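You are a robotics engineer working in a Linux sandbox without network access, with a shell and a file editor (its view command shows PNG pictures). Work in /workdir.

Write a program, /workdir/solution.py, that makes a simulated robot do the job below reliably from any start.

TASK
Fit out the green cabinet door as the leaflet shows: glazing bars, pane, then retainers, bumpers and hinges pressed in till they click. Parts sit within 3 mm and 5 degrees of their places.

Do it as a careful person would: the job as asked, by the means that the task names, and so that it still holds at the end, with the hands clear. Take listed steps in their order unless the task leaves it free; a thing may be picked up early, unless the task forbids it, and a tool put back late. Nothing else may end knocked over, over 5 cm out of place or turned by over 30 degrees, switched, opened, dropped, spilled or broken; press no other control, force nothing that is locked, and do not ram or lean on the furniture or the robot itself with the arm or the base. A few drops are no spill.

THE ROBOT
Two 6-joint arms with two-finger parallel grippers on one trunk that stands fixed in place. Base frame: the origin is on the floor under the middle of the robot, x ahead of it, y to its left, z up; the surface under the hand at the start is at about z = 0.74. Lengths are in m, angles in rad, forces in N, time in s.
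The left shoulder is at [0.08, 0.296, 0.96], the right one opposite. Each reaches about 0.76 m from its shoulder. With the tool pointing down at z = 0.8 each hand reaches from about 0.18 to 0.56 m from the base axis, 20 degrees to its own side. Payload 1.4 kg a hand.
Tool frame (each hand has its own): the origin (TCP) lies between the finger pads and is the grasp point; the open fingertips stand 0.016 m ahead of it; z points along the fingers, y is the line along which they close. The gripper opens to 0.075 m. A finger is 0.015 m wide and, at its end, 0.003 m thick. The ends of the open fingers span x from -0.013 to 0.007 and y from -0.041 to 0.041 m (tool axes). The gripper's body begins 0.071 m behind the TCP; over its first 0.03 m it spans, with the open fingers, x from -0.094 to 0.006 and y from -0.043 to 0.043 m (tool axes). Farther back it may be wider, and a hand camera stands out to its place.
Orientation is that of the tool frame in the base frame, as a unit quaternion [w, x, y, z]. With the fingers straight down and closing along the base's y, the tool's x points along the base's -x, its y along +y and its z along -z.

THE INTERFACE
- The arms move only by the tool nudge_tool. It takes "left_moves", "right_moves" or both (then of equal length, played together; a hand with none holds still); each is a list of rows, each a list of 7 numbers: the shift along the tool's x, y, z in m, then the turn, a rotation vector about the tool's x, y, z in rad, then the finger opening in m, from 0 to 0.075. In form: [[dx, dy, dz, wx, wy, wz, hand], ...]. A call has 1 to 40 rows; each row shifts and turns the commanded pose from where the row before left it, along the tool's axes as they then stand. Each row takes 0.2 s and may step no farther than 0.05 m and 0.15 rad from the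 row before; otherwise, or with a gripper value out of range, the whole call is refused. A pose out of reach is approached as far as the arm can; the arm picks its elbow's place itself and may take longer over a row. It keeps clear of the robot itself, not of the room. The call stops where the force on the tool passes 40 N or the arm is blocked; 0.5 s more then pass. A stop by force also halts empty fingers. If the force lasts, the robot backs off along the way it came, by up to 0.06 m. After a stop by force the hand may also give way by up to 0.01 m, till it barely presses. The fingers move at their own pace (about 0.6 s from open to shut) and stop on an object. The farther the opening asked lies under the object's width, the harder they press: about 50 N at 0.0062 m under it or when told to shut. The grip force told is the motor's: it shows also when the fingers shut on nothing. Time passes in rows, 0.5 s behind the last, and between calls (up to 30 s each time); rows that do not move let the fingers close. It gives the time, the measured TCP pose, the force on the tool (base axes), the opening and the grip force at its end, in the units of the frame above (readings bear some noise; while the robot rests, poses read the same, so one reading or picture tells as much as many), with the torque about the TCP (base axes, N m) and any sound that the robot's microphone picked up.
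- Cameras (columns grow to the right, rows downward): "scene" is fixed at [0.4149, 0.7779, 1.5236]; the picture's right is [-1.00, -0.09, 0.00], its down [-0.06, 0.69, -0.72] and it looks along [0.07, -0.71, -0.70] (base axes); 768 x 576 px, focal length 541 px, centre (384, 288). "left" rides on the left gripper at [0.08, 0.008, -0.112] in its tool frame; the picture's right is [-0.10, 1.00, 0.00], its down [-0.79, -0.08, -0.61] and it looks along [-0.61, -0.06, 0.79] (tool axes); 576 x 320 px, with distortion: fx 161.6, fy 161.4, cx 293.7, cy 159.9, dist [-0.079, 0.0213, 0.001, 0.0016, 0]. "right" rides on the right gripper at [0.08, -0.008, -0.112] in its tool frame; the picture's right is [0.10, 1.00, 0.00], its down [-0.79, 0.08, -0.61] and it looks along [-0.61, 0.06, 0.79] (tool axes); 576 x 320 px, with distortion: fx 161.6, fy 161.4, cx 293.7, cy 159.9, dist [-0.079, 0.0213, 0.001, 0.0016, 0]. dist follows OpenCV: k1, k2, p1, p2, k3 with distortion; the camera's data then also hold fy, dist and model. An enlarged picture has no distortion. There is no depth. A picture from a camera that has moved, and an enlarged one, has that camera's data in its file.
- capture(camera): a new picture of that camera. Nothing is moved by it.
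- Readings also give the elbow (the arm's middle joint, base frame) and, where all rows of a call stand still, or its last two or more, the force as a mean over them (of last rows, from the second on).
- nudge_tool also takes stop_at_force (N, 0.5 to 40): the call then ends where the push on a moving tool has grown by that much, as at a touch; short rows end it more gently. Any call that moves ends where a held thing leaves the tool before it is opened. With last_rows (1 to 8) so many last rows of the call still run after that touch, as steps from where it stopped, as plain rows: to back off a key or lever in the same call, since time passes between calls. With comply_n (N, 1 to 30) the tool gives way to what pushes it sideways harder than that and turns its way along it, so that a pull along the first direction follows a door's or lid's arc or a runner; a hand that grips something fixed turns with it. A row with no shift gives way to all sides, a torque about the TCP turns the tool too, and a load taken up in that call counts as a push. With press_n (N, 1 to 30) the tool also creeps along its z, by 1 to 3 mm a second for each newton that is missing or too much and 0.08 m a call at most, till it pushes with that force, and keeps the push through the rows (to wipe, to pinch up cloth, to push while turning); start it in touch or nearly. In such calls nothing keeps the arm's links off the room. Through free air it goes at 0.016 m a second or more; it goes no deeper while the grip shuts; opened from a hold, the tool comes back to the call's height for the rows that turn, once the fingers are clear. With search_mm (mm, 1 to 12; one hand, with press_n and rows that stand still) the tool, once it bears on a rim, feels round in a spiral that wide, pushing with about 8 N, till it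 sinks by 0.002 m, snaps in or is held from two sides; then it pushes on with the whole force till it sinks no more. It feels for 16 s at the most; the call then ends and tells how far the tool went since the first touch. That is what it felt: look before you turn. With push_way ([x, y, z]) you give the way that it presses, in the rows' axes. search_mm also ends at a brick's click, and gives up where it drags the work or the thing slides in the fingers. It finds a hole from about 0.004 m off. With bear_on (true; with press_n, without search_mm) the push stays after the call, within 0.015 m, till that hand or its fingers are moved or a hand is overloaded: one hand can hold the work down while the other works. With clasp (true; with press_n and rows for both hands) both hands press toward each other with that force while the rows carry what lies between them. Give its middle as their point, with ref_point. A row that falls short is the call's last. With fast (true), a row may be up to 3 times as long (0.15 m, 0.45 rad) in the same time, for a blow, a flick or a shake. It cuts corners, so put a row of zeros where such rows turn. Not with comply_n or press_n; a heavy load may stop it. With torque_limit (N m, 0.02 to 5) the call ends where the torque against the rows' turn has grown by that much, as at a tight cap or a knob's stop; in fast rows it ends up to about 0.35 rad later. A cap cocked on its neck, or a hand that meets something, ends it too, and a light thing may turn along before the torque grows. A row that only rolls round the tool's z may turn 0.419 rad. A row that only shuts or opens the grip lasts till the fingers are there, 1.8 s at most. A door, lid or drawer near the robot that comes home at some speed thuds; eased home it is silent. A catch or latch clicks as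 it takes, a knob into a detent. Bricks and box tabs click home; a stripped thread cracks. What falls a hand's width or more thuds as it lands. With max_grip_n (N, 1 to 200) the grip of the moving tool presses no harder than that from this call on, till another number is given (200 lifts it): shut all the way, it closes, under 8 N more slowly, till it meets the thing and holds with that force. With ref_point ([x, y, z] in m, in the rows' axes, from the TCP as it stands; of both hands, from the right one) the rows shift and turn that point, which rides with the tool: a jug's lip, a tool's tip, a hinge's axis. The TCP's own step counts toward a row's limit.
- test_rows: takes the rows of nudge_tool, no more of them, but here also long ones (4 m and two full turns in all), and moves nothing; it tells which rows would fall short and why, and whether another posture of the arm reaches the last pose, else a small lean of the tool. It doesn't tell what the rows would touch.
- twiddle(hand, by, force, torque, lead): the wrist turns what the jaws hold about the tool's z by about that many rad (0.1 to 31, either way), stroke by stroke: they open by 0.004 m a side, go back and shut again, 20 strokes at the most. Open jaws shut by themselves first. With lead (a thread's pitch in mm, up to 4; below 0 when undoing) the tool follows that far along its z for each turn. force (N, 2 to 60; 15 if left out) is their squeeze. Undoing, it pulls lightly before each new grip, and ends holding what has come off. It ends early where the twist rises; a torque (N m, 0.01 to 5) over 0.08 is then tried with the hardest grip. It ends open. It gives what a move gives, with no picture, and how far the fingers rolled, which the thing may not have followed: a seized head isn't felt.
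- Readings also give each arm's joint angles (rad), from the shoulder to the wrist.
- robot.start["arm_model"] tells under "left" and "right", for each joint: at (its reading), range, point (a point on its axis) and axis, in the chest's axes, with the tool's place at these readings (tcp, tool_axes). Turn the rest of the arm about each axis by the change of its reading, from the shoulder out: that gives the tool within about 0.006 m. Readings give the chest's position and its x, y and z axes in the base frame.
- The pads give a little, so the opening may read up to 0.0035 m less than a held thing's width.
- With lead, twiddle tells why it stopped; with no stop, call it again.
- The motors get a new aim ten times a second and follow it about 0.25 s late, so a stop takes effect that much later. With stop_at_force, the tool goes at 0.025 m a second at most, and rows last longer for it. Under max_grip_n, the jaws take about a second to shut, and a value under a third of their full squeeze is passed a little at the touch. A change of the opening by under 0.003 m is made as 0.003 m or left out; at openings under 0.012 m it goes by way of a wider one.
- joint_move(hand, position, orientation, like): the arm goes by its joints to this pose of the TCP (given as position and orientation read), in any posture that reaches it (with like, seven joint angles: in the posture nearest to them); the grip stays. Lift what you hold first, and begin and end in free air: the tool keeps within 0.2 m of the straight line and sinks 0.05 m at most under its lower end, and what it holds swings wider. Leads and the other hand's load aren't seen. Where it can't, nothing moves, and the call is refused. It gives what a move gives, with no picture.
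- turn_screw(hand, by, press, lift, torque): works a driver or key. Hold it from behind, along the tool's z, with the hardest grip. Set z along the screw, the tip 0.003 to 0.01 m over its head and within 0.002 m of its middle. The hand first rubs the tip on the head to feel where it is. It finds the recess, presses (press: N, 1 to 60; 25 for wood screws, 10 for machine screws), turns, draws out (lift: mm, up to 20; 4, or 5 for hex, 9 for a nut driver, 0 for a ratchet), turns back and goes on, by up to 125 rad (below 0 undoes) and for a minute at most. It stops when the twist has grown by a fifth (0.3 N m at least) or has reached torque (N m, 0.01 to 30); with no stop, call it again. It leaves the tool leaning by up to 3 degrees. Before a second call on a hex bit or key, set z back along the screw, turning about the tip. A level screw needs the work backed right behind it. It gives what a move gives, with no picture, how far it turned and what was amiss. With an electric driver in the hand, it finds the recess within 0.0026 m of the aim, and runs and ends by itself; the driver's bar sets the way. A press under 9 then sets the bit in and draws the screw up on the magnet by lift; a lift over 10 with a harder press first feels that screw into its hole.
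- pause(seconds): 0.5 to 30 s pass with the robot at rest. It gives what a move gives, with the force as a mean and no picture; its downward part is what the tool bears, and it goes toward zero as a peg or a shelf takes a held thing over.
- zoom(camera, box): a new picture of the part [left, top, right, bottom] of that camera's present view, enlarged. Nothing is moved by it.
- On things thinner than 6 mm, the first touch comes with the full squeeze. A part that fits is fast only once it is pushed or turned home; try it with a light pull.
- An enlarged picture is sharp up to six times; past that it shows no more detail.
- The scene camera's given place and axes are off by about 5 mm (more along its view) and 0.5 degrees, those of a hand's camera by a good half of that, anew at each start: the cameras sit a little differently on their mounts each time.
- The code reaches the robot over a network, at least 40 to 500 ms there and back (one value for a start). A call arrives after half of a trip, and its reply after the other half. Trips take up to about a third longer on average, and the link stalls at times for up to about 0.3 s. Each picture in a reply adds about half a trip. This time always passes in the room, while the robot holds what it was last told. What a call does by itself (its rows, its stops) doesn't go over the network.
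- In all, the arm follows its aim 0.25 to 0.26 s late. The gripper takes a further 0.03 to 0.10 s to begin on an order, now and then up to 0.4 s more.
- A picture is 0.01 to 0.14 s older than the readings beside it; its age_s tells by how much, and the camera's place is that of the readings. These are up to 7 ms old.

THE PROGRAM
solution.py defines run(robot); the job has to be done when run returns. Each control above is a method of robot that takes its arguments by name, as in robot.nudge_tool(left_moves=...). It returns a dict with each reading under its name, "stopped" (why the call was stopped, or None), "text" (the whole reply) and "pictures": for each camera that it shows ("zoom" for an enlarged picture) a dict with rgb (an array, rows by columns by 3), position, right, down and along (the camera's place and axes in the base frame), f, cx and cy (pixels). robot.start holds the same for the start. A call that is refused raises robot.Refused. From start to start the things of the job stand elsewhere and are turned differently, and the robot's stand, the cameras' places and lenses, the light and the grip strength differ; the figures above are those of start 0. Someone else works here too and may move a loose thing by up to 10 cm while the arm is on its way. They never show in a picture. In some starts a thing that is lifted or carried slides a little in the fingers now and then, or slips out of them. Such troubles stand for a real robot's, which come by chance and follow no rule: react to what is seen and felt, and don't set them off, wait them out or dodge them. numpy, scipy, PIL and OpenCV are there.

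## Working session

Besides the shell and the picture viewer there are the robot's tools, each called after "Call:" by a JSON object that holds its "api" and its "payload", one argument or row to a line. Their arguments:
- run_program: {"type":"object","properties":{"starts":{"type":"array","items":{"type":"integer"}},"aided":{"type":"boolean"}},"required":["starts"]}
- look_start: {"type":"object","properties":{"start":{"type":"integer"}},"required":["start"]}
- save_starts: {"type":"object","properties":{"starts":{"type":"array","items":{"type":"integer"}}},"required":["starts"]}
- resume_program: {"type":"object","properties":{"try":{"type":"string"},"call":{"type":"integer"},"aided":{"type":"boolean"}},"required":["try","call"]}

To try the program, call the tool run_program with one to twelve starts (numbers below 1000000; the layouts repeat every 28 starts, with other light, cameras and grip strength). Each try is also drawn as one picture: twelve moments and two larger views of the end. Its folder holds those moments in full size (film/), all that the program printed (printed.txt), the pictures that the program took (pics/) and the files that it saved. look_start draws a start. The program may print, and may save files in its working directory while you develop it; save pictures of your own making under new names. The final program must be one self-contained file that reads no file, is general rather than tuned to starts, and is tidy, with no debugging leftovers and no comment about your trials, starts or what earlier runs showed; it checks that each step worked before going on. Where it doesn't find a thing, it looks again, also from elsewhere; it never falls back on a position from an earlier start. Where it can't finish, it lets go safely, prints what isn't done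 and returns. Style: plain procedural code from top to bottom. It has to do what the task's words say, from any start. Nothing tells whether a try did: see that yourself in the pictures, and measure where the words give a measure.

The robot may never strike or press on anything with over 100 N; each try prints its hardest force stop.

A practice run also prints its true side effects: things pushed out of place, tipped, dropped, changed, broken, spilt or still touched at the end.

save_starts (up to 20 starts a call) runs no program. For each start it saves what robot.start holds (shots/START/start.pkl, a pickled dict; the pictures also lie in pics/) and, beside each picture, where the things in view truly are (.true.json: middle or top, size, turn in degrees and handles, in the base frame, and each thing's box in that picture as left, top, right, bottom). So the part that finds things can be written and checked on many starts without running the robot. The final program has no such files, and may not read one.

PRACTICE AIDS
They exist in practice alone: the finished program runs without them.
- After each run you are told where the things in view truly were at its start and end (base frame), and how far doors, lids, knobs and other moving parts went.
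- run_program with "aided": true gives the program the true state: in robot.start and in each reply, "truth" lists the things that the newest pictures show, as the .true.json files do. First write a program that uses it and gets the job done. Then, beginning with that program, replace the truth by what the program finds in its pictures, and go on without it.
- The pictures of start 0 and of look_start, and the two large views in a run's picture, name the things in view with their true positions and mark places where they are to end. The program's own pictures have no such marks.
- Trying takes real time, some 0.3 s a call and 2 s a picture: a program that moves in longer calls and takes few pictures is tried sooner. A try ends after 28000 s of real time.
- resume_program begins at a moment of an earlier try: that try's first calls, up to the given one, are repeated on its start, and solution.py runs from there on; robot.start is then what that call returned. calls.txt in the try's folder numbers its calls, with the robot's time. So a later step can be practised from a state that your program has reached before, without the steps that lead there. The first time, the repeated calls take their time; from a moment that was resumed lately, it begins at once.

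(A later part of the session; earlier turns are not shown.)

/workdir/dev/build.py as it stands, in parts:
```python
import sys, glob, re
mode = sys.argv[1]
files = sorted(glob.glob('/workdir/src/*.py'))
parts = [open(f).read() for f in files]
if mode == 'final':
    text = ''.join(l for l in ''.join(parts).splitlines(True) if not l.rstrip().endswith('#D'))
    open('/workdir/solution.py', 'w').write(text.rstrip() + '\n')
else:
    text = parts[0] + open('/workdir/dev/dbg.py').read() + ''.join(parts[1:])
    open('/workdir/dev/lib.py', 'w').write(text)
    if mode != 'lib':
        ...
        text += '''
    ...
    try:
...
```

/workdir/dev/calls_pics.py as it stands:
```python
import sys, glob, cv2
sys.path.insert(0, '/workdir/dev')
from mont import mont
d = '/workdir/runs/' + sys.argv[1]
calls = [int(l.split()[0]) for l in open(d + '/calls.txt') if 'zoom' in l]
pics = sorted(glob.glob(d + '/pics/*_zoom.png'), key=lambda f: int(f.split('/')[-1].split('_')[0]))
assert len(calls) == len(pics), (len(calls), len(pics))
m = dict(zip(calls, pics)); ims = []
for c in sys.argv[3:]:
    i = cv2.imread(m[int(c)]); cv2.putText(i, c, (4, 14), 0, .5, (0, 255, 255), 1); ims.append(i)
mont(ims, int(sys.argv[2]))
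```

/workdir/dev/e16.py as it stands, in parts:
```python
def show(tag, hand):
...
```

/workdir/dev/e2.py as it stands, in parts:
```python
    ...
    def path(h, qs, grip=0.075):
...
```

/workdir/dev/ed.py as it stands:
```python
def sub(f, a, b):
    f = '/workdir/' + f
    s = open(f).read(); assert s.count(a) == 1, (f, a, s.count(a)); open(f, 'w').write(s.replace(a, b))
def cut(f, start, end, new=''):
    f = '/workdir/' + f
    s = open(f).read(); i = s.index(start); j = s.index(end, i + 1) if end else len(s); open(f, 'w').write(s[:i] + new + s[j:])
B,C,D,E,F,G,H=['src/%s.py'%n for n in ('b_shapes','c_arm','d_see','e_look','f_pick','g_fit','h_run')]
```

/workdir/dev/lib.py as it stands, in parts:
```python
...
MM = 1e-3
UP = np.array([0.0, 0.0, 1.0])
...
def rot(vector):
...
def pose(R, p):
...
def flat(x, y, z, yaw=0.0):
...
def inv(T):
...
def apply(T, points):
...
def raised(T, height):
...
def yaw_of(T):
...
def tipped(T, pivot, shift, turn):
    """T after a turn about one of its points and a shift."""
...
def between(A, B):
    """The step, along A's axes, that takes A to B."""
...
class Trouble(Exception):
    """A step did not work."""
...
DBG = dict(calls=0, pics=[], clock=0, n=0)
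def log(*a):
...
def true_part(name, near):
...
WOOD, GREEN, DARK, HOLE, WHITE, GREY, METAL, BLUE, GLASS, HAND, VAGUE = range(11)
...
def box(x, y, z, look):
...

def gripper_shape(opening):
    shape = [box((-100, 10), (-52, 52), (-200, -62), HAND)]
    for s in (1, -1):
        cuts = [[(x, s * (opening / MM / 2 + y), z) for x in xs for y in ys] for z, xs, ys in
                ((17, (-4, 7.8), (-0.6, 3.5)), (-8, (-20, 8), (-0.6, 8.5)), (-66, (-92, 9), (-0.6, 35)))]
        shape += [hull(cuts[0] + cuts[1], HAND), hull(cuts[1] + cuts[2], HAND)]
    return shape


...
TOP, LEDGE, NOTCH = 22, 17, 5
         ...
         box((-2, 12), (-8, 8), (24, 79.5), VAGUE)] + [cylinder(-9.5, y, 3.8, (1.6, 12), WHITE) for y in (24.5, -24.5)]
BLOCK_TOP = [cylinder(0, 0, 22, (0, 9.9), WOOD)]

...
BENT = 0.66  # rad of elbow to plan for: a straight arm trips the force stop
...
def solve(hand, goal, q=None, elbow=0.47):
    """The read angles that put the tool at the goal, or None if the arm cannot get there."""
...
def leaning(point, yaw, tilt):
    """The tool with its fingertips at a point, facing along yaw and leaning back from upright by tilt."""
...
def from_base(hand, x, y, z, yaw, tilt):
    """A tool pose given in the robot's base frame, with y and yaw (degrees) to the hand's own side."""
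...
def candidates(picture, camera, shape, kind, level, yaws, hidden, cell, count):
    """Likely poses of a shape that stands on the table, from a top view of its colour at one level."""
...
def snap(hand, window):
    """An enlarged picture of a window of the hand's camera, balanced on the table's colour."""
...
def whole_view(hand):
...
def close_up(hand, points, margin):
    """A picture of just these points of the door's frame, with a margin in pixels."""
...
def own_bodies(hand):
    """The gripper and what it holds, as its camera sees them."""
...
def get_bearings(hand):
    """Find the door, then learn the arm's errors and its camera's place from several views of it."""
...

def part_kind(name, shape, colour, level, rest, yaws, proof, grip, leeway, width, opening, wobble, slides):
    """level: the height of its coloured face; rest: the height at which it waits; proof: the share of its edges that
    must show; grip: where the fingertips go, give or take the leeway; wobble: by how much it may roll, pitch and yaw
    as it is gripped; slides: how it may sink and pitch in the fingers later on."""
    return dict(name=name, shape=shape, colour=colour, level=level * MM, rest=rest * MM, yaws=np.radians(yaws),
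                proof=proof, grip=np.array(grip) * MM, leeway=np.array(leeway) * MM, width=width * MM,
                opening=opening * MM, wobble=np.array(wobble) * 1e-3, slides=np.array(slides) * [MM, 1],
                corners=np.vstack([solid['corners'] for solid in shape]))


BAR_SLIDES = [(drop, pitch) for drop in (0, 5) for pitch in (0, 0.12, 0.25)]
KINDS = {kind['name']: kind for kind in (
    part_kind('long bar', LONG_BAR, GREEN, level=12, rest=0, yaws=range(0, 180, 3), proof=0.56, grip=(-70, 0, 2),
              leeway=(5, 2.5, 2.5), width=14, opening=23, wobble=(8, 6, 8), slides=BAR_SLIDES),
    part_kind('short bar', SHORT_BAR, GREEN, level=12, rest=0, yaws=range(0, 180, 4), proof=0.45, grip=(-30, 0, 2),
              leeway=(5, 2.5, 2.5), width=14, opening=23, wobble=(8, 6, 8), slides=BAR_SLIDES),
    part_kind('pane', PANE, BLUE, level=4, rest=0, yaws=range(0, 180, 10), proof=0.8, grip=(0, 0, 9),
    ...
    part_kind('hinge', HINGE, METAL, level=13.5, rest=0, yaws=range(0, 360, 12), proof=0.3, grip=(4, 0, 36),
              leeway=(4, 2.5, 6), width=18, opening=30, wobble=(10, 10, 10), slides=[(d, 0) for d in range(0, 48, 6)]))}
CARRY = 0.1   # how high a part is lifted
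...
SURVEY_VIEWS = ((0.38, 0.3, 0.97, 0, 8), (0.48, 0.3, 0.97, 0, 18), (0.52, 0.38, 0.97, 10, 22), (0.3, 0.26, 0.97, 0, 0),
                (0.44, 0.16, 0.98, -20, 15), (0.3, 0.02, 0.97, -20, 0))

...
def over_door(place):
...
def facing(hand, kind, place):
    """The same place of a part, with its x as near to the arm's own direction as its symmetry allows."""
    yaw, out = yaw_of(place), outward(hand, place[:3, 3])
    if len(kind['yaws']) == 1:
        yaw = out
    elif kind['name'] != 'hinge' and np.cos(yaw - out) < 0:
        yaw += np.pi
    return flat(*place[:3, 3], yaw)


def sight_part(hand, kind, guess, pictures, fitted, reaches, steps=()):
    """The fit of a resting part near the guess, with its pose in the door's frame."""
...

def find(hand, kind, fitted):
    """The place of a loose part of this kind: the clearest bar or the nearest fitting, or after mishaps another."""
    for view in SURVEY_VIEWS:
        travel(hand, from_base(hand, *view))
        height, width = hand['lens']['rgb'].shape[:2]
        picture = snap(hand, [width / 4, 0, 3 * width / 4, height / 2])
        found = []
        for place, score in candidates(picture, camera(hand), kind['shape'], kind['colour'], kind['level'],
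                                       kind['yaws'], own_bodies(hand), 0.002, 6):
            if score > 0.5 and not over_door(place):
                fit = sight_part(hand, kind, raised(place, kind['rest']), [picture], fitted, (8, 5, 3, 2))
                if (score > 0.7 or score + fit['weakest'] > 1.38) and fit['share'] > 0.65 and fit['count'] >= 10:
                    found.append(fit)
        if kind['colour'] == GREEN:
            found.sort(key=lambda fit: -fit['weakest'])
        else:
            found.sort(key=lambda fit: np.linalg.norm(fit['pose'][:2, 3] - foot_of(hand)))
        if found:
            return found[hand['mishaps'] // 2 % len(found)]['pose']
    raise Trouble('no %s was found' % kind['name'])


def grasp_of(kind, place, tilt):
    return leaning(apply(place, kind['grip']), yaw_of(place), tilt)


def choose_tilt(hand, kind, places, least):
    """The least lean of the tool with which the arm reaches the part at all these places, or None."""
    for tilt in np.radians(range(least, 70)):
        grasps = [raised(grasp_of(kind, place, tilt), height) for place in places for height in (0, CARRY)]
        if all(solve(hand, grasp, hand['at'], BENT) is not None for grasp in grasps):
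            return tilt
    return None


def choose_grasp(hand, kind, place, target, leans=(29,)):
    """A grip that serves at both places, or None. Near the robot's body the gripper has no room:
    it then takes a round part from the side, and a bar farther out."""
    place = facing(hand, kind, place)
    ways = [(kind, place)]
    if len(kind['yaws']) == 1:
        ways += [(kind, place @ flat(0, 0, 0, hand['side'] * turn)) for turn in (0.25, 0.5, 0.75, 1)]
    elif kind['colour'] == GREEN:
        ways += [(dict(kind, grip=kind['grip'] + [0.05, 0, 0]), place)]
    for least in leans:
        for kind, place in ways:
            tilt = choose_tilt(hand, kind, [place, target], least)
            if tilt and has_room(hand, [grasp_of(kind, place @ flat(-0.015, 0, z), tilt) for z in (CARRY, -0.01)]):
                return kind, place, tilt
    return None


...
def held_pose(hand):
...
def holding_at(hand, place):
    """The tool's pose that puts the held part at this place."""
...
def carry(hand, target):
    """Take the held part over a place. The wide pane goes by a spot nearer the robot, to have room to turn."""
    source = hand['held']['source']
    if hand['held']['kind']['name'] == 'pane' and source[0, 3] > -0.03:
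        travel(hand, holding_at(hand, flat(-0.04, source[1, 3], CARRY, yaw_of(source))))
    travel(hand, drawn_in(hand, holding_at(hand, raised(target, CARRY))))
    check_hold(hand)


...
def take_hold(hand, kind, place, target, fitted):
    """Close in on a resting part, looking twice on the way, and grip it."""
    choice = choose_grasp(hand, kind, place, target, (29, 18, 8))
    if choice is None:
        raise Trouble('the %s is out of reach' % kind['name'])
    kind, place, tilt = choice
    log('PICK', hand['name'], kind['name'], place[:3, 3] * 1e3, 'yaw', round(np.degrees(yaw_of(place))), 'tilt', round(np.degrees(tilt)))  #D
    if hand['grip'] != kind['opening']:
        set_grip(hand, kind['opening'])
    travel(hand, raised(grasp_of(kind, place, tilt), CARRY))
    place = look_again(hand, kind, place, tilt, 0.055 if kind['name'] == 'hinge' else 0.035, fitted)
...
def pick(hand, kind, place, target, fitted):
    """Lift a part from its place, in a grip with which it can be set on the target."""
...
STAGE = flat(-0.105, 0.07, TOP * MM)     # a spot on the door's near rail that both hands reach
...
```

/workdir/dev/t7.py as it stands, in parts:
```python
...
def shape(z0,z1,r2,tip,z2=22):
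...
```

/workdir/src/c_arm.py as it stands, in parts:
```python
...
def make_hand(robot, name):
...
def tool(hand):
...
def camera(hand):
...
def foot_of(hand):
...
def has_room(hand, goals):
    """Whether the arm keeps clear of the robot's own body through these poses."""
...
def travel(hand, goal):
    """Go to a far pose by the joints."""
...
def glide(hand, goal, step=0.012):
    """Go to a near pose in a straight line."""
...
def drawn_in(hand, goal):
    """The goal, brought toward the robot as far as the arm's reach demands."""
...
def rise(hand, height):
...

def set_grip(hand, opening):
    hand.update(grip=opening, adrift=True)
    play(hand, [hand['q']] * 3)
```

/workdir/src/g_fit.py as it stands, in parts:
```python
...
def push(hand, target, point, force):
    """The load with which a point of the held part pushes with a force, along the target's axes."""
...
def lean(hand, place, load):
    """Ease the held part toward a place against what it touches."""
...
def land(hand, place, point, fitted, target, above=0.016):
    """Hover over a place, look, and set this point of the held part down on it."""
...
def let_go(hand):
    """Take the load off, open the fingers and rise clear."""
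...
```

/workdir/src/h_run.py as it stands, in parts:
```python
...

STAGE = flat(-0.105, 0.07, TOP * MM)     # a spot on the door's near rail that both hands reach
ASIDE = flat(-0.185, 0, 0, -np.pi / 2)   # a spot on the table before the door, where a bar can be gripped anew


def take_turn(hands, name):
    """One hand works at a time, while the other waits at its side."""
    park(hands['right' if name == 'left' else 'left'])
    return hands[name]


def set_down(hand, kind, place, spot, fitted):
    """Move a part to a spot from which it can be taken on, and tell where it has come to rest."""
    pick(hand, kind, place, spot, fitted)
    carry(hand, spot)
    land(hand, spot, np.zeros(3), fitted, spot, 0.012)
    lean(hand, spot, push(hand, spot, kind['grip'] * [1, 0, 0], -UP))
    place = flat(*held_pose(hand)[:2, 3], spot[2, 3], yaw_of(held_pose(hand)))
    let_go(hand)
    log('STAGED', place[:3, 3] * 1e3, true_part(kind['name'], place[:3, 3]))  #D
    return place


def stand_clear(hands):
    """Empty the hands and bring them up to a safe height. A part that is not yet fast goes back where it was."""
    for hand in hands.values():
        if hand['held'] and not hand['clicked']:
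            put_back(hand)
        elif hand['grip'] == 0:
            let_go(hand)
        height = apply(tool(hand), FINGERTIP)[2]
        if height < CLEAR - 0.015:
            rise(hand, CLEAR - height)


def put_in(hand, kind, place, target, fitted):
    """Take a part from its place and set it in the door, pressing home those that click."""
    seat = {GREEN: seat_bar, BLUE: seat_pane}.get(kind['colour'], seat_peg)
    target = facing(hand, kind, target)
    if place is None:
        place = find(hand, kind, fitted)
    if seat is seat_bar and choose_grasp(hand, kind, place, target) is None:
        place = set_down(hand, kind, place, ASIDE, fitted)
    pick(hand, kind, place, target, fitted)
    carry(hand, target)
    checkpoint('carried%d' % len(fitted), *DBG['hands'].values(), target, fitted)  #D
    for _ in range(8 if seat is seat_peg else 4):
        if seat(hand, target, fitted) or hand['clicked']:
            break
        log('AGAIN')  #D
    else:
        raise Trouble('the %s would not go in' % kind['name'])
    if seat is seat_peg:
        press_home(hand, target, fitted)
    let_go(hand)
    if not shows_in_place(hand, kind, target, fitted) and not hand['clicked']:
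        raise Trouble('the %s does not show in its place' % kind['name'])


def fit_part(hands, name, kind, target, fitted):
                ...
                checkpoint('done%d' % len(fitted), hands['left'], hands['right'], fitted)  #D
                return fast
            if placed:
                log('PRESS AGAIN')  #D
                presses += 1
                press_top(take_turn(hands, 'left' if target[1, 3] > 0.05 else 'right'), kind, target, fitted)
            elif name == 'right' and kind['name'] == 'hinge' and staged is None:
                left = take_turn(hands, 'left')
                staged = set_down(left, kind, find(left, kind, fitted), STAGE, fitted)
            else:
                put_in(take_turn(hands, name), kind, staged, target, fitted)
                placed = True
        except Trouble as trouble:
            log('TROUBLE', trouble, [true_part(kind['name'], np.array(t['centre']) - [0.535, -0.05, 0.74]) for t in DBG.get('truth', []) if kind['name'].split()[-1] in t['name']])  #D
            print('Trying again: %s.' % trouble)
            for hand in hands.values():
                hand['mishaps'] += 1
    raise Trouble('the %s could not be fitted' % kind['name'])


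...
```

```bash
cd /workdir; python3 dev/calls_pics.py 038_start117 3 720 722 724 726 728 818; cp /tmp/m.png /tmp/m1.png; ls runs/031_start37/my | grep pkl | awk -F. '$1>560' | tr '\n' ' ' | cut -c1-400; grep -A200 "DONE hinge" runs/031_start37/log.txt | cut -c1-160 | head -12
```

```text
0566.pkl 0568.pkl 0572.pkl 0574.pkl 0581.pkl 0586.pkl 0587.pkl 0605.pkl 0606.pkl 0608.pkl 0609.pkl 0617.pkl 0621.pkl 0622.pkl 0625.pkl 0627.pkl 0628.pkl 0638.pkl 0639.pkl 0644.pkl 0646.pkl 0648.pkl 0650.pkl 0652.pkl 0654.pkl 0656.pkl 0658.pkl 0660.pkl 0662.pkl 0664.pkl 0666.pkl 0668.pkl 0670.pkl 0672.pkl 0674.pkl 0676.pkl 0678.pkl 0680.pkl 0682.pkl 0684.pkl 0686.pkl 0688.pkl 0690.pkl 0692.pkl 0694
640/1040s DONE hinge 106 -109 50 y-90 t0
640/1040s CHECKPOINT done11 640
649/1058s  travel lead [12.5 -27.3 7. 15.9 2.3 2.8]
650/1058s TROUBLE no hinge was found ['187 289 17 y-94 t94', '106 -109 50 y-90 t0']
658/1072s TROUBLE no hinge was found ['187 289 17 y-94 t94', '106 -109 50 y-90 t0']
666/1085s TROUBLE no hinge was found ['187 289 17 y-94 t94', '106 -109 50 y-90 t0']
674/1098s TROUBLE no hinge was found ['187 289 17 y-94 t94', '106 -109 50 y-90 t0']
682/1112s TROUBLE no hinge was found ['187 289 17 y-94 t94', '106 -109 50 y-90 t0']
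690/1125s TROUBLE no hinge was found ['187 289 17 y-94 t94', '106 -109 50 y-90 t0']
698/1139s TROUBLE no hinge was found ['187 289 17 y-94 t94', '106 -109 50 y-90 t0']
706/1153s TROUBLE no hinge was found ['187 289 17 y-94 t94', '106 -109 50 y-90 t0']
714/1166s TROUBLE no hinge was found ['187 289 17 y-94 t94', '106 -109 50 y-90 t0']
```

View /tmp/m1.png

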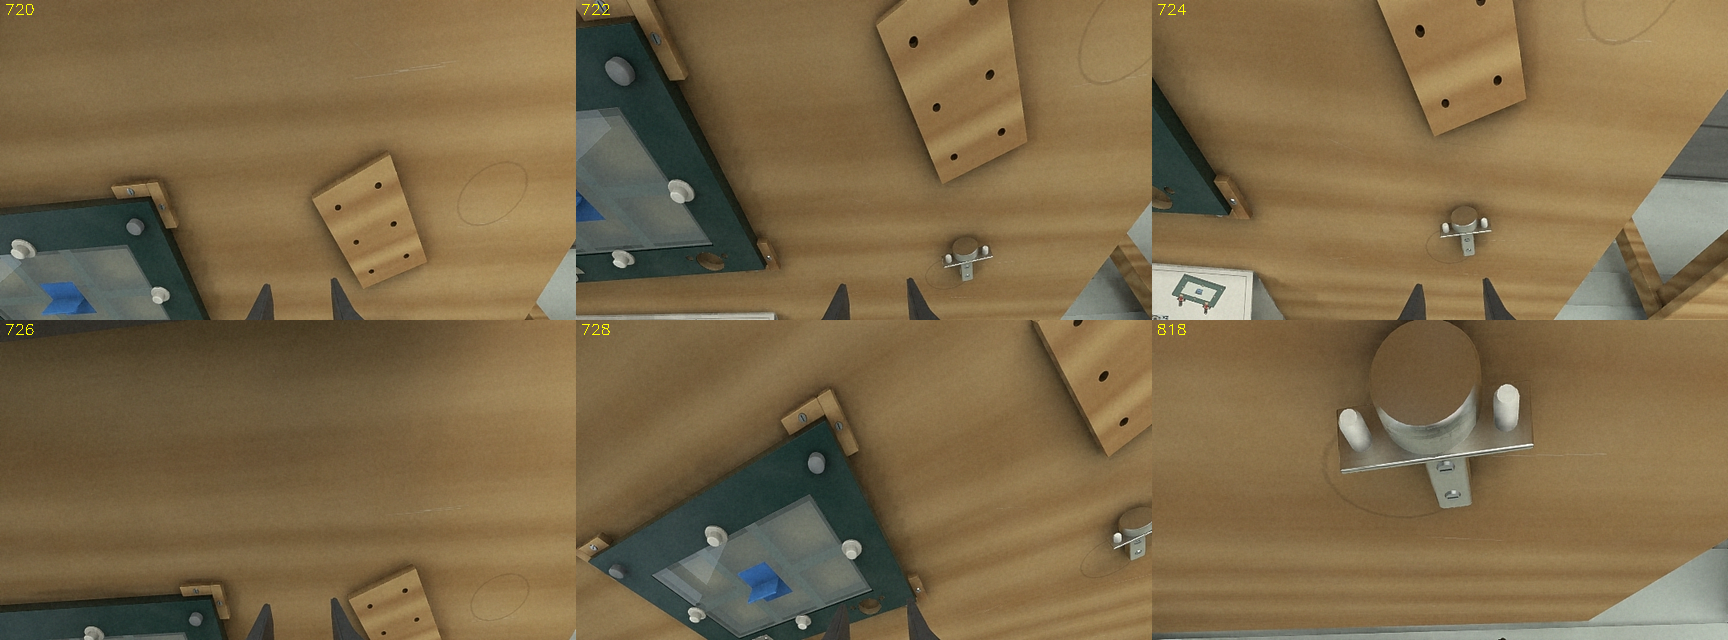

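```bash
cd /workdir; ls runs/037_start102/my | grep pkl | awk -F. '$1>175 && $1<216' | tr '\n' ' '; python3 dev/raw.py 3 1 37_102/177 37_102/181 37_102/183 37_102/195 37_102/200 37_102/202 2>&1 | tail -1
```

```text
0176.pkl 0181.pkl 0183.pkl 0195.pkl 0202.pkl 0204.pkl 0210.pkl 0214.pkl 0215.pkl FileNotFoundError: [Errno 2] No such file or directory: '/workdir/runs/037_start102/my/0177.pkl'
```

```bash
cd /workdir; python3 dev/raw.py 3 1 37_102/176 37_102/181 37_102/183 37_102/195 37_102/202 37_102/204
```

```text
(no output)
```

View /tmp/m.png

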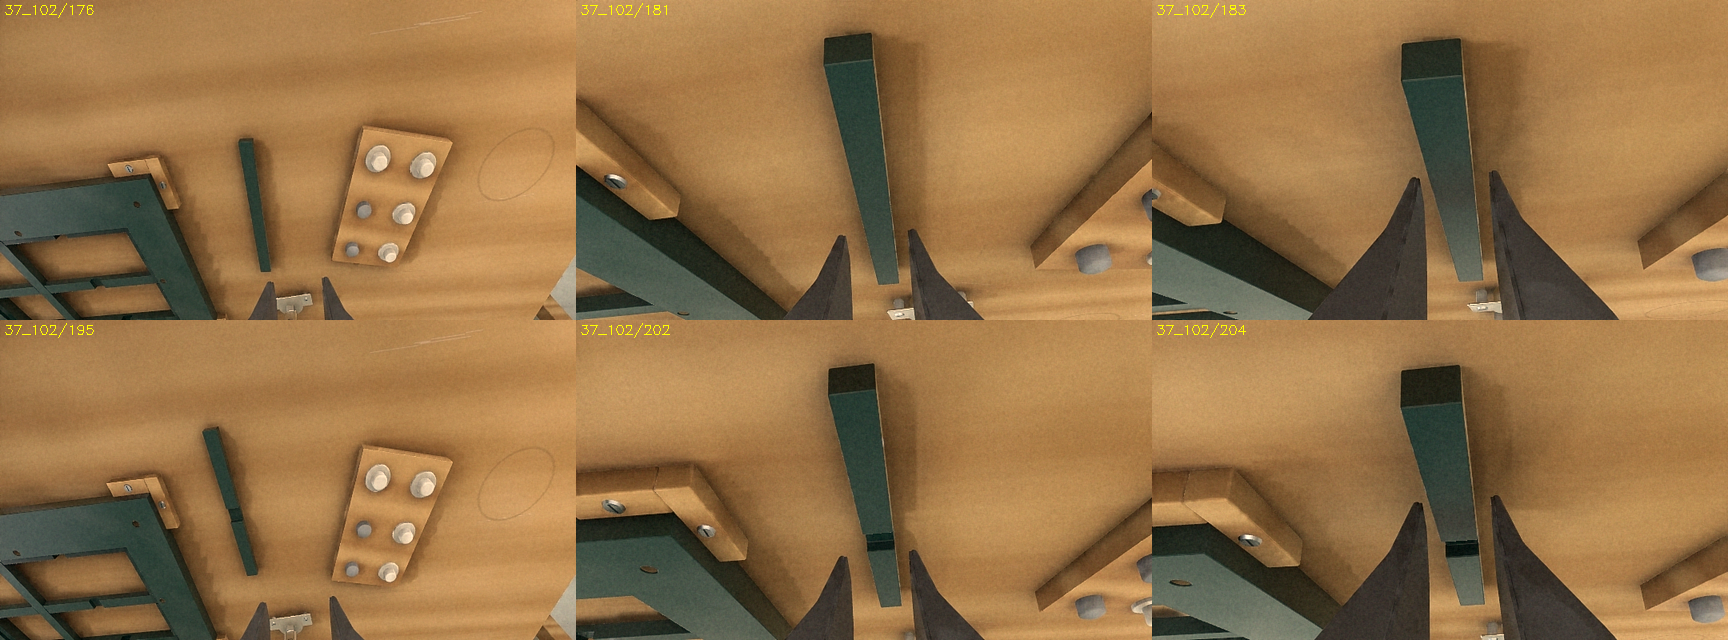

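```bash
cd /workdir
python3 dev/build.py lib; python3 - <<'EOF'
import sys,glob,json,re,collections
sys.path.insert(0,'/workdir/dev')
from lib import *
t=collections.defaultdict(list)
for f in glob.glob('/workdir/runs/03[0-9]_*/log.txt'):
    for l in open(f):
        if 'PICK' in l: t[l.split()[2]+l.split()[3]].append(int(l.split()[-1]))
print({k:(min(v),max(v)) for k,v in t.items()})
print([(x['name'],x['size']) for x in json.load(open(glob.glob('/workdir/shots/0/pics/*scene*true.json')[0])) if 'bar' in x['name'] or 'hinge' in x['name']] if glob.glob('/workdir/shots/0/pics/*scene*true.json') else '')
hands=[pickle.load(open(f,'rb'))[1][0] for f in sorted(glob.glob('/workdir/runs/037_*/ck_done1.pkl'))]
print(hands[0]['limits'].T*100)
def ok(T): return sum(solve(h,T,h['at'],BENT) is not None for h in hands[::2])
print('views', [sum(solve(h,from_base(h,*v),h['at']) is not None for h in hands) for v in SURVEY_VIEWS])
print('tilt -30 (of 6), yaw 0,-30,-60,-90')
for x,y in ((-.19,.05),(-.19,.12),(-.19,.2),(-.15,.25),(-.2,.25),(-.1,.26),(-.2,0)):
    print(x,y,[min(ok(leaning(np.array([x,y,z]),np.radians(a),np.radians(-30))) for z in (.01,.11)) for a in (0,-30,-60,-90)])
print('tilt 64 on stage',[min(ok(leaning(np.array([-.105,.07,z]),np.radians(a),np.radians(64))) for z in (.077,.177)) for a in (0,-20,-40)])
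print('roll')
for x,y,a in ((-.185,0,-90),(-.185,.05,-90),(-.185,-.05,-90),(-.2,.05,-60),(-.2,.1,-45)):
    print(x,y,a,[[min(ok(flat(x,y,z,np.radians(a))@pose(rot([np.radians(r),0,0]),[0,0,0])@leaning(np.array([-.018,0,.006]),0,np.radians(tl))) for z in (0,.1)) for tl in (10,29)] for r in (0,57,-57)])
EOF
```

```text
1512 lines
{'leftlong': (8, 41), 'leftshort': (18, 41), 'rightpane': (29, 41), 'leftretainer': (29, 54), 'leftbumper': (29, 41), 'lefthinge': (29, 56), 'righthinge': (33, 40)}Traceback (most recent call last):
  File "<stdin>", line 9, in <module>
TypeError: string indices must be integers, not 'str'
```

```bash
cd /workdir; cat > /tmp/feas.py <<'EOF'
import sys,glob,json,re,collections
sys.path.insert(0,'/workdir/dev')
from lib import *
hands=[pickle.load(open(f,'rb'))[1][0] for f in sorted(glob.glob('/workdir/runs/037_*/ck_done1.pkl'))]
print(hands[0]['limits'].T*100)
def ok(T): return sum(solve(h,T,h['at'],BENT) is not None for h in hands[::2])
print('views', [sum(solve(h,from_base(h,*v),h['at']) is not None for h in hands) for v in SURVEY_VIEWS+((0.3,0.02,0.96,-20,8),)])
print('tilt -30 (of 6), yaw 0,-30,-60,-90')
for x,y in ((-.19,.05),(-.19,.12),(-.19,.2),(-.15,.25),(-.2,.25),(-.1,.26),(-.2,0)):
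    print(x,y,[min(ok(leaning(np.array([x,y,z]),np.radians(a),np.radians(-30))) for z in (.01,.11)) for a in (0,-30,-60,-90)])
print('tilt 64 on stage',[min(ok(leaning(np.array([-.105,.07,z]),np.radians(a),np.radians(64))) for z in (.077,.177)) for a in (0,-20,-40)])
print('roll')
for x,y,a in ((-.185,0,-90),(-.185,.05,-90),(-.185,-.05,-90),(-.2,.05,-60),(-.2,.1,-45)):
    print(x,y,a,[[min(ok(flat(x,y,z,np.radians(a))@pose(rot([np.radians(r),0,0]),[0,0,0])@leaning(np.array([-.018,0,.006]),0,np.radians(tl))) for z in (0,.1)) for tl in (10,29)] for r in (0,57,-57)])
EOF
python3 /tmp/feas.py; grep -o '"name": "[a-z ]*\(bar\|hinge\)"[^}]*' $(ls shots/0/pics/*scene*true.json) | tr -d ' \n' | cut -c1-600
```

```text
[[-258.3 -153.6    3.5 -153.6    3.5 -205.9]
 [ 301.9  205.9  305.4  153.6  310.7  205.9]]
views [12, 12, 12, 12, 12, 8, 12]
tilt -30 (of 6), yaw 0,-30,-60,-90
-0.19 0.05 [0, 0, 0, 0]
-0.19 0.12 [0, 0, 0, 2]
-0.19 0.2 [3, 0, 3, 6]
-0.15 0.25 [0, 0, 3, 6]
-0.2 0.25 [4, 3, 6, 6]
-0.1 0.26 [0, 0, 0, 6]
-0.2 0 [0, 0, 0, 0]
tilt 64 on stage [6, 6, 6]
roll
-0.185 0 -90 [[6, 6], [6, 6], [0, 0]]
-0.185 0.05 -90 [[6, 6], [6, 6], [0, 0]]
-0.185 -0.05 -90 [[6, 6], [6, 6], [0, 0]]
-0.2 0.05 -60 [[6, 6], [6, 6], [2, 6]]
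-0.2 0.1 -45 [[6, 6], [6, 6], [6, 6]]
"name":"longglazingbar","centre":[0.542,0.179,0.746],"size":[0.259,0.014,0.012],"yaw":-3.0,"tilt":0,"foot_top_z":[0.74,0.752],"box":[276,347,417,373]"name":"shortglazingbar","centre":[0.529,0.218,0.746],"size":[0.014,0.159,0.012],"yaw":-91.0,"tilt":0,"foot_top_z":[0.74,0.752],"box":[305,369,395,386]"name":"shortglazingbar","centre":[0.45,0.289,0.746],"size":[0.014,0.159,0.012],"yaw":-86.0,"tilt":0,"foot_top_z":[0.74,0.752],"box":[343,409,439,423]"name":"cuphinge","centre":[0.655,0.258,0.78],"size":[0.066,0.038,0.08],"yaw":-116.0,"tilt":0,"foot_top_z":[0.74,0.819],"box":[259,358,294,407]"name":
```

```bash
cd /workdir/dev; cp -r ../src /tmp/src_before_righting; cat > /tmp/ed2.py <<'EOF'
from ed import *
sub(B, '''BLOCK_TOP = [''', '''# A hinge that has toppled lies on the rim of its cup and the tip of its arm, which points along x.
TOPPLED = pose(rot([0, np.radians(94), 0]), [0, 0, 0.018])
TOPPLED_HINGE = [box((0, 12), (-15, 15), (0, 35), VAGUE), box((13, 14.5), (-32.4, 32.4), (15, 36), WOOD),
                 box((14, 79), (-8, 8), (2, 16), VAGUE), box((30, 79), (-7.8, 7.8), (16, 16.3), METAL)] + [
    box((2.5, 13), (y - 3.5, y + 3.5), (23.5, 30.5), WHITE) for y in (24.5, -24.5)]
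BLOCK_TOP = [''')
sub(B, '''def gripper_shape(''', '''def rolled(bar, turns):
    """A bar's shape after some quarter turns about its length."""
    turn = pose(rot([turns * np.pi / 2, 0, 0]), [0, 0, 6 + turns % 2]) @ flat(0, 0, -6)
    return [box(*apply(turn, solid['corners'][[0, -1]] / MM).T, GREEN) for solid in bar]


def gripper_shape(''')
cut(F, "def part_kind(", "BAR_SLIDES = ", '''def part_kind(name, shape, colour, level, rest, yaws, proof, grip, leeway, width, opening, wobble, slides):
    """level: the height of its coloured face; rest: the height at which it waits; proof: the share of its edges that
    must show; grip: where the fingertips go, give or take the leeway; wobble: by how much it may roll, pitch and yaw
    as it is gripped; slides: how it may sink and pitch in the fingers later on."""
    return dict(name=name, shape=shape, colour=colour, level=level * MM, rest=rest * MM, yaws=np.radians(yaws),
                proof=proof, grip=np.array(grip) * MM, leeway=np.array(leeway) * MM, width=width * MM,
                opening=opening * MM, wobble=np.array(wobble) * 1e-3, slides=np.array(slides) * [MM, 1],
                corners=np.vstack([solid['corners'] for solid in shape]), leans=(29, 18, 8))


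''')
sub(F, '''slides=[(d, 0) for d in range(0, 48, 6)]))}''', '''slides=[(d, 0) for d in range(0, 48, 6)]),
    part_kind('toppled hinge', TOPPLED_HINGE, WHITE, level=27, rest=0, yaws=range(-100, 70, 8), proof=0.3,
              grip=(16, 0, 19), leeway=(4, 3, 4), width=65, opening=75, wobble=(10, 10, 10), slides=[(0, 0)]))}''')
sub(F, "(0.3, 0.02, 0.97, -20, 0))", "(0.3, 0.02, 0.96, -20, 6))")
sub(F, "elif kind['name'] != 'hinge' and np.cos", "elif kind['colour'] in (GREEN, BLUE) and np.cos")
cut(F, "def find(", "def grasp_of(", '''def survey(hand, kind, fitted, floor):
    """The fits of all loose parts of this kind that the camera sees on the table, or on the door if floor is raised."""
    height, width = hand['lens']['rgb'].shape[:2]
    picture = snap(hand, [width / 4, 0, 3 * width / 4, height / 2])
    found = []
    for place, score in candidates(picture, camera(hand), kind['shape'], kind['colour'], floor + kind['level'],
                                   kind['yaws'], own_bodies(hand), 0.002, 6):
        loose = all(np.linalg.norm((place - other)[:2, 3]) > 0.025 for _, other in fitted)
        log('  cand', kind['name'], place[:2, 3] * 1e3, round(np.degrees(yaw_of(place))), round(score, 2)) if 'top' in kind['name'] or floor else None  #D
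        if score > 0.5 and loose and over_door(place) == (floor > 0):
            fit = sight_part(hand, kind, raised(place, floor + kind['rest']), [picture], fitted, (8, 5, 3, 2))
            if (score > 0.7 or score + fit['weakest'] > 1.38) and fit['share'] > 0.65 and fit['count'] >= 10:
                found.append(fit)
    return found


def find(hand, kind, fitted, floor=0.0):
    """The place of the clearest loose bar or the nearest loose fitting (after mishaps, of another), or None."""
    for view in SURVEY_VIEWS:
        goal = from_base(hand, *view)
        if solve(hand, goal) is None:
            continue
        travel(hand, goal)
        found = survey(hand, kind, fitted, floor)
        if kind['colour'] == GREEN:
            found.sort(key=lambda fit: -fit['weakest'])
        else:
            found.sort(key=lambda fit: np.linalg.norm(fit['pose'][:2, 3] - foot_of(hand)))
        if found:
            return facing(hand, kind, found[hand['mishaps'] // 2 % len(found)]['pose'])
    return None


def turns_of(hand, kind, place, fitted):
    """By how many quarter turns a bar that is in view lies rolled, as told by where its laps show."""
    pictures = [close_up(hand, apply(place, kind['corners'] * [0.5, 1, 1]), 4)]
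    fits = [sight_part(hand, dict(kind, shape=rolled(kind['shape'], k)), place, pictures, fitted, (5, 3, 2))
            for k in range(4)]
    merits = [fit['count'] * (2 - 1 / max(fit['share'], 0.1)) for fit in fits]
    log('TURNS', kind['name'], np.array(merits), pictures[0]['n'], true_part(kind['name'], place[:3, 3])); pickle.dump((kind['name'], place, fitted), open('my/%04d.turn' % pictures[0]['n'], 'wb'))  #D
    return int(np.argmax(merits))


''')
sub(F, "    return leaning(apply(place, kind['grip']), yaw_of(place), tilt)", "    return place @ leaning(kind['grip'], 0, tilt)")
sub(F, '''        if all(solve(hand, grasp, hand['at'], BENT) is not None for grasp in grasps):
''', '''        if min((grasp @ hand['mount'])[2, 3] for grasp in grasps) < 0.02:
            break
        if all(solve(hand, grasp, hand['at'], BENT) is not None for grasp in grasps):
''')
sub(F, "def choose_grasp(hand, kind, place, target, leans=(29,)):", "def choose_grasp(hand, kind, place, target, leans):")
sub(F, '''            if tilt and has_room(hand, [grasp_of(kind, place @ flat(-0.015, 0, z), tilt) for z in (CARRY, -0.01)]):
''', '''            approach = [place @ flat(-0.015, 0, height) for height in (CARRY, -0.01)]
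            if tilt is not None and has_room(hand, [grasp_of(kind, spot, tilt) for spot in approach]):
''')
sub(F, "choose_grasp(hand, kind, place, target, (29, 18, 8))", "choose_grasp(hand, kind, place, target, kind['leans'])")
sub(F, '''    travel(hand, drawn_in(hand, holding_at(hand, raised(target, CARRY))))
''', '''    goal = drawn_in(hand, holding_at(hand, raised(target, CARRY)))
    if held_pose(hand)[:3, 2] @ target[:3, 2] < 0.9:
        glide(hand, goal, 0.02)
    else:
        travel(hand, goal)
''')
sub(G, '''    set_grip(hand, opening)
    rise(hand, 0.035)''', '''    set_grip(hand, opening)
    if abs(tool(hand)[2, 1]) > 0.5:
        # One finger of a rolled hand lies under the part, and has to be drawn out lengthwise.
        glide(hand, tool(hand) @ flat(0, 0, -0.025), 0.004)
    rise(hand, 0.035)''')
cut(H, "STAGE = flat", "def take_turn(", '''STAGE = flat(-0.105, 0.07, TOP * MM)  # a spot on the door's near rail that both hands reach
ASIDE = flat(-0.185, 0, 0, -np.pi / 2)  # a spot on the table before the door, where a bar can be gripped anew
NEAR = flat(-0.165, 0.305, 0, -np.pi / 2)  # a spot so near the left arm that its fingers can point backward there


''')
cut(H, "def set_down(", "def stand_clear(", '''def set_down(hand, kind, place, spot, fitted):
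    """Move a part to a spot from which it can be taken on."""
    pick(hand, kind, place, spot, fitted)
    carry(hand, spot)
    land(hand, spot, np.zeros(3), fitted, spot, 0.012)
    lean(hand, spot, push(hand, np.eye(4), kind['grip'], -UP))
    log('  set', between(spot, held_pose(hand)) * 1e3, hand['reply'][hand['name'] + '_wrist_force']); whole_view(hand)  #D
    let_go(hand)
    whole_view(hand); log('STAGED', spot[:3, 3] * 1e3, true_part(kind['name'], spot[:3, 3]))  #D
    return spot


def roll_over(hand, kind, place, turns, fitted):
    """Roll a bar on by a quarter turn: hold it by its upper half and set it on its edge, past the tipping point."""
    kind = dict(kind, shape=rolled(kind['shape'], turns), grip=np.array([-18, 0, 6.5]) * MM, leans=(15, 8))
    set_down(hand, kind, place, tipped(ASIDE, np.array([0, -0.007, 0]), 0, [np.radians(58), 0, 0]), fitted)


def stand_up(hand, place, fitted):
    """Bring a toppled hinge near by its flange, then take its arm with the fingers pointing backward and swing it up."""
    kind = KINDS['toppled hinge']
    set_down(hand, kind, place, NEAR, fitted)
    kind = dict(kind, grip=np.array([55, 0, 11]) * MM, leeway=np.array([5, 4, 3]) * MM, width=0.018, opening=0.034,
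                leans=(-30, -25))
    set_down(hand, kind, NEAR, STAGE @ inv(TOPPLED), fitted)
    return STAGE


def fetch(hand, kind, target, fitted):
    """Find a loose part, and see that it rests the right way up where the hand can take it to the target."""
    place = find(hand, kind, fitted)
    if kind['colour'] == GREEN:
        for _ in range(6):
            turns = 0 if place is None else turns_of(hand, kind, place, fitted)
            if turns == 0:
                break
            roll_over(hand, kind, place, turns, fitted)
            place = find(hand, kind, fitted)
        else:
            raise Trouble('the %s does not lie the right way up' % kind['name'])
        if place is not None and choose_grasp(hand, kind, place, target, kind['leans'][:1]) is None:
            place = set_down(hand, kind, place, ASIDE, fitted)
    if kind['name'] == 'hinge':
        for name, floor in (('toppled hinge', 0), ('hinge', TOP * MM), ('toppled hinge', TOP * MM)):
            if place is None:
                place = find(hand, KINDS[name], fitted, floor)
                if place is not None and name == 'toppled hinge':
                    place = stand_up(hand, place, fitted)
    if place is None:
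        raise Trouble('no %s was found' % kind['name'])
    return place


''')
sub(H, '''        place = find(hand, kind, fitted)
    if seat is seat_bar and choose_grasp(hand, kind, place, target) is None:
        place = set_down(hand, kind, place, ASIDE, fitted)
''', '''        place = fetch(hand, kind, target, fitted)
''')
sub(H, "staged = set_down(left, kind, find(left, kind, fitted), STAGE, fitted)", "staged = set_down(left, kind, fetch(left, kind, STAGE, fitted), STAGE, fitted)")
sub(H, '''            print('Trying again: %s.' % trouble)
''', '''            print('Trying again: %s.' % trouble)
            staged = None
''')
EOF
PYTHONPATH=. python3 /tmp/ed2.py; cd ..; cat > dev/e23.py <<'EOF'

def run(robot):
    hands = DBG['hands'] = {name: make_hand(robot, name) for name in ('left', 'right')}
    fitted = []
    hand = take_turn(hands, 'left')
    get_bearings(hand)
    part = 'short bar' if int(abs(robot.start['left_position'][0]) * 1e4) % 2 else 'long bar'
    kind = KINDS[part]
    try:
        home = place = find(hand, kind, fitted)
        for turns in range(4):
            turns_of(hand, kind, place, fitted)
            roll_over(hand, kind, place, turns, fitted)
            stand_clear(hands)
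            travel(hand, from_base(hand, *SURVEY_VIEWS[-1]))
            found = survey(hand, kind, fitted, 0)
            place = facing(hand, kind, min(found, key=lambda f: np.linalg.norm((f['pose'] - ASIDE)[:2, 3]))['pose'])
            turns_of(hand, kind, place, fitted)
            set_down(hand, dict(kind, shape=rolled(kind['shape'], turns + 1)), place, home, fitted)
            stand_clear(hands)
            travel(hand, from_base(hand, *SURVEY_VIEWS[0]))
            found = survey(hand, kind, fitted, 0)
            place = facing(hand, kind, min(found, key=lambda f: np.linalg.norm((f['pose'] - home)[:2, 3]))['pose'])
    except Exception as t:
        log('CRASH', __import__('traceback').format_exc()[-400:])
EOF
python3 dev/build.py dev dev/e23.py
```

```text
1629 lines
```

Call:
{"api": "run_program", "payload": {
  "starts": [102,59,60],
  "aided": true
}}

```text
start 102: the program ran to its end; ended at 82 s after 43 calls; force stops 0; side effects: long bar is still touched; picture: runs/042_start102/film.png
truly, at the start (base frame, m): long glazing bar middle [0.48, 0.181, 0.746], turned 4.0 degrees; short glazing bar middle [0.465, 0.231, 0.746], turned -94.0 degrees; short glazing bar middle [0.439, 0.272, 0.746], turned -87.0 degrees; clear pane middle [0.596, -0.376, 0.757], turned 21.0 degrees; glass retainer middle [0.426, 0.412, 0.758], turned -104.0 degrees; glass retainer middle [0.476, 0.4, 0.758], turned -104.0 degrees; glass retainer middle [0.527, 0.388, 0.758], turned -104.0 degrees; glass retainer middle [0.414, 0.366, 0.758], turned -104.0 degrees; stem bumper middle [0.465, 0.354, 0.757], turned -104.0 degrees; stem bumper middle [0.515, 0.341, 0.757], turned -104.0 degrees; cup hinge middle [0.61, 0.252, 0.78], turned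 -86.0 degrees; cup hinge middle [0.689, 0.256, 0.78], turned -100.0 degrees; green door frame middle [0.535, -0.05, 0.751], turned -90.0 degrees; fittings block middle [0.471, 0.377, 0.748], turned -104.0 degrees
truly, at the end (base frame, m): long glazing bar middle [0.343, -0.045, 0.776], turned -90.0 degrees; short glazing bar middle [0.465, 0.231, 0.746], turned -94.0 degrees; short glazing bar middle [0.439, 0.272, 0.746], turned -87.0 degrees; clear pane middle [0.596, -0.376, 0.757], turned 21.0 degrees; glass retainer middle [0.426, 0.412, 0.758], turned -104.0 degrees; glass retainer middle [0.476, 0.4, 0.758], turned -104.0 degrees; glass retainer middle [0.527, 0.388, 0.758], turned -104.0 degrees; glass retainer middle [0.414, 0.366, 0.758], turned -104.0 degrees; stem bumper middle [0.465, 0.354, 0.757], turned -104.0 degrees; stem bumper middle [0.515, 0.341, 0.757], turned -104.0 degrees; cup hinge middle [0.61, 0.252, 0.78], turned -86.0 degrees; cup hinge middle [0.689, 0.256, 0.78], turned -100.0 degrees; green door frame middle [0.535, -0.05, 0.751], turned -90.0 degrees; fittings block middle [0.471, 0.377, 0.748], turned -104.0 degrees

start 59: the program ran to its end; ended at 70 s after 46 calls; force stops 0; side effects: short bar0 is still touched; picture: runs/042_start59/film.png
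truly, at the start (base frame, m): long glazing bar middle [0.521, 0.196, 0.746], turned -2.0 degrees; short glazing bar middle [0.516, 0.153, 0.746], turned -90.0 degrees; short glazing bar middle [0.457, 0.291, 0.746], turned -85.0 degrees; clear pane middle [0.436, -0.38, 0.757], turned -5.0 degrees; glass retainer middle [0.39, 0.4, 0.758], turned -92.0 degrees; glass retainer middle [0.442, 0.398, 0.758], turned -92.0 degrees; glass retainer middle [0.494, 0.396, 0.758], turned -92.0 degrees; glass retainer middle [0.388, 0.352, 0.758], turned -92.0 degrees; stem bumper middle [0.44, 0.35, 0.757], turned -92.0 degrees; stem bumper middle [0.492, 0.348, 0.757], turned -92.0 degrees; cup hinge middle [0.711, 0.227, 0.78], turned -79.0 degrees; cup hinge middle [0.61, 0.361, 0.78], turned -91.0 degrees; fittings block middle [0.441, 0.374, 0.748], turned -92.0 degrees; green door frame middle [0.535, -0.05, 0.751], turned -90.0 degrees
truly, at the end (base frame, m): long glazing bar middle [0.521, 0.196, 0.746], turned -2.0 degrees; short glazing bar middle [0.342, -0.049, 0.783], turned 179.0 degrees; short glazing bar middle [0.457, 0.291, 0.746], turned -85.0 degrees; clear pane middle [0.436, -0.38, 0.757], turned -5.0 degrees; glass retainer middle [0.39, 0.4, 0.758], turned -92.0 degrees; glass retainer middle [0.442, 0.398, 0.758], turned -92.0 degrees; glass retainer middle [0.494, 0.396, 0.758], turned -92.0 degrees; glass retainer middle [0.388, 0.352, 0.758], turned -92.0 degrees; stem bumper middle [0.44, 0.35, 0.757], turned -92.0 degrees; stem bumper middle [0.492, 0.348, 0.757], turned -92.0 degrees; cup hinge middle [0.711, 0.227, 0.78], turned -79.0 degrees; cup hinge middle [0.61, 0.361, 0.78], turned -91.0 degrees; green door frame middle [0.535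, -0.05, 0.751], turned -90.0 degrees; fittings block middle [0.441, 0.374, 0.748], turned -92.0 degrees

start 60: the program ran to its end; ended at 73 s after 46 calls; force stops 0; side effects: long bar is still touched; picture: runs/042_start60/film.png
truly, at the start (base frame, m): long glazing bar middle [0.538, 0.188, 0.746], turned 1.0 degrees; short glazing bar middle [0.502, 0.253, 0.746], turned -86.0 degrees; short glazing bar middle [0.483, 0.318, 0.746], turned -92.0 degrees; clear pane middle [0.459, -0.384, 0.757], turned 7.0 degrees; glass retainer middle [0.38, 0.435, 0.758], turned -99.0 degrees; glass retainer middle [0.432, 0.427, 0.758], turned -99.0 degrees; glass retainer middle [0.483, 0.419, 0.758], turned -99.0 degrees; glass retainer middle [0.373, 0.388, 0.758], turned -99.0 degrees; stem bumper middle [0.424, 0.38, 0.757], turned -99.0 degrees; stem bumper middle [0.475, 0.371, 0.757], turned -99.0 degrees; cup hinge middle [0.626, 0.266, 0.78], turned -77.0 degrees; cup hinge middle [0.672, 0.382, 0.78], turned -102.0 degrees; fittings block middle [0.428, 0.403, 0.748], turned -99.0 degrees; green door frame middle [0.535, -0.05, 0.751], turned -90.0 degrees
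truly, at the end (base frame, m): long glazing bar middle [0.343, -0.046, 0.779], turned -90.0 degrees; short glazing bar middle [0.502, 0.253, 0.746], turned -86.0 degrees; short glazing bar middle [0.483, 0.318, 0.746], turned -92.0 degrees; clear pane middle [0.459, -0.384, 0.757], turned 7.0 degrees; glass retainer middle [0.38, 0.435, 0.758], turned -99.0 degrees; glass retainer middle [0.432, 0.427, 0.758], turned -99.0 degrees; glass retainer middle [0.483, 0.419, 0.758], turned -99.0 degrees; glass retainer middle [0.373, 0.388, 0.758], turned -99.0 degrees; stem bumper middle [0.424, 0.38, 0.757], turned -99.0 degrees; stem bumper middle [0.475, 0.371, 0.757], turned -99.0 degrees; cup hinge middle [0.626, 0.266, 0.78], turned -77.0 degrees; cup hinge middle [0.672, 0.382, 0.78], turned -102.0 degrees; green door frame middle [0.535, -0.05, 0.751], turned -90.0 degrees; fittings block middle [0.428, 0.403, 0.748], turned -99.0 degrees
```

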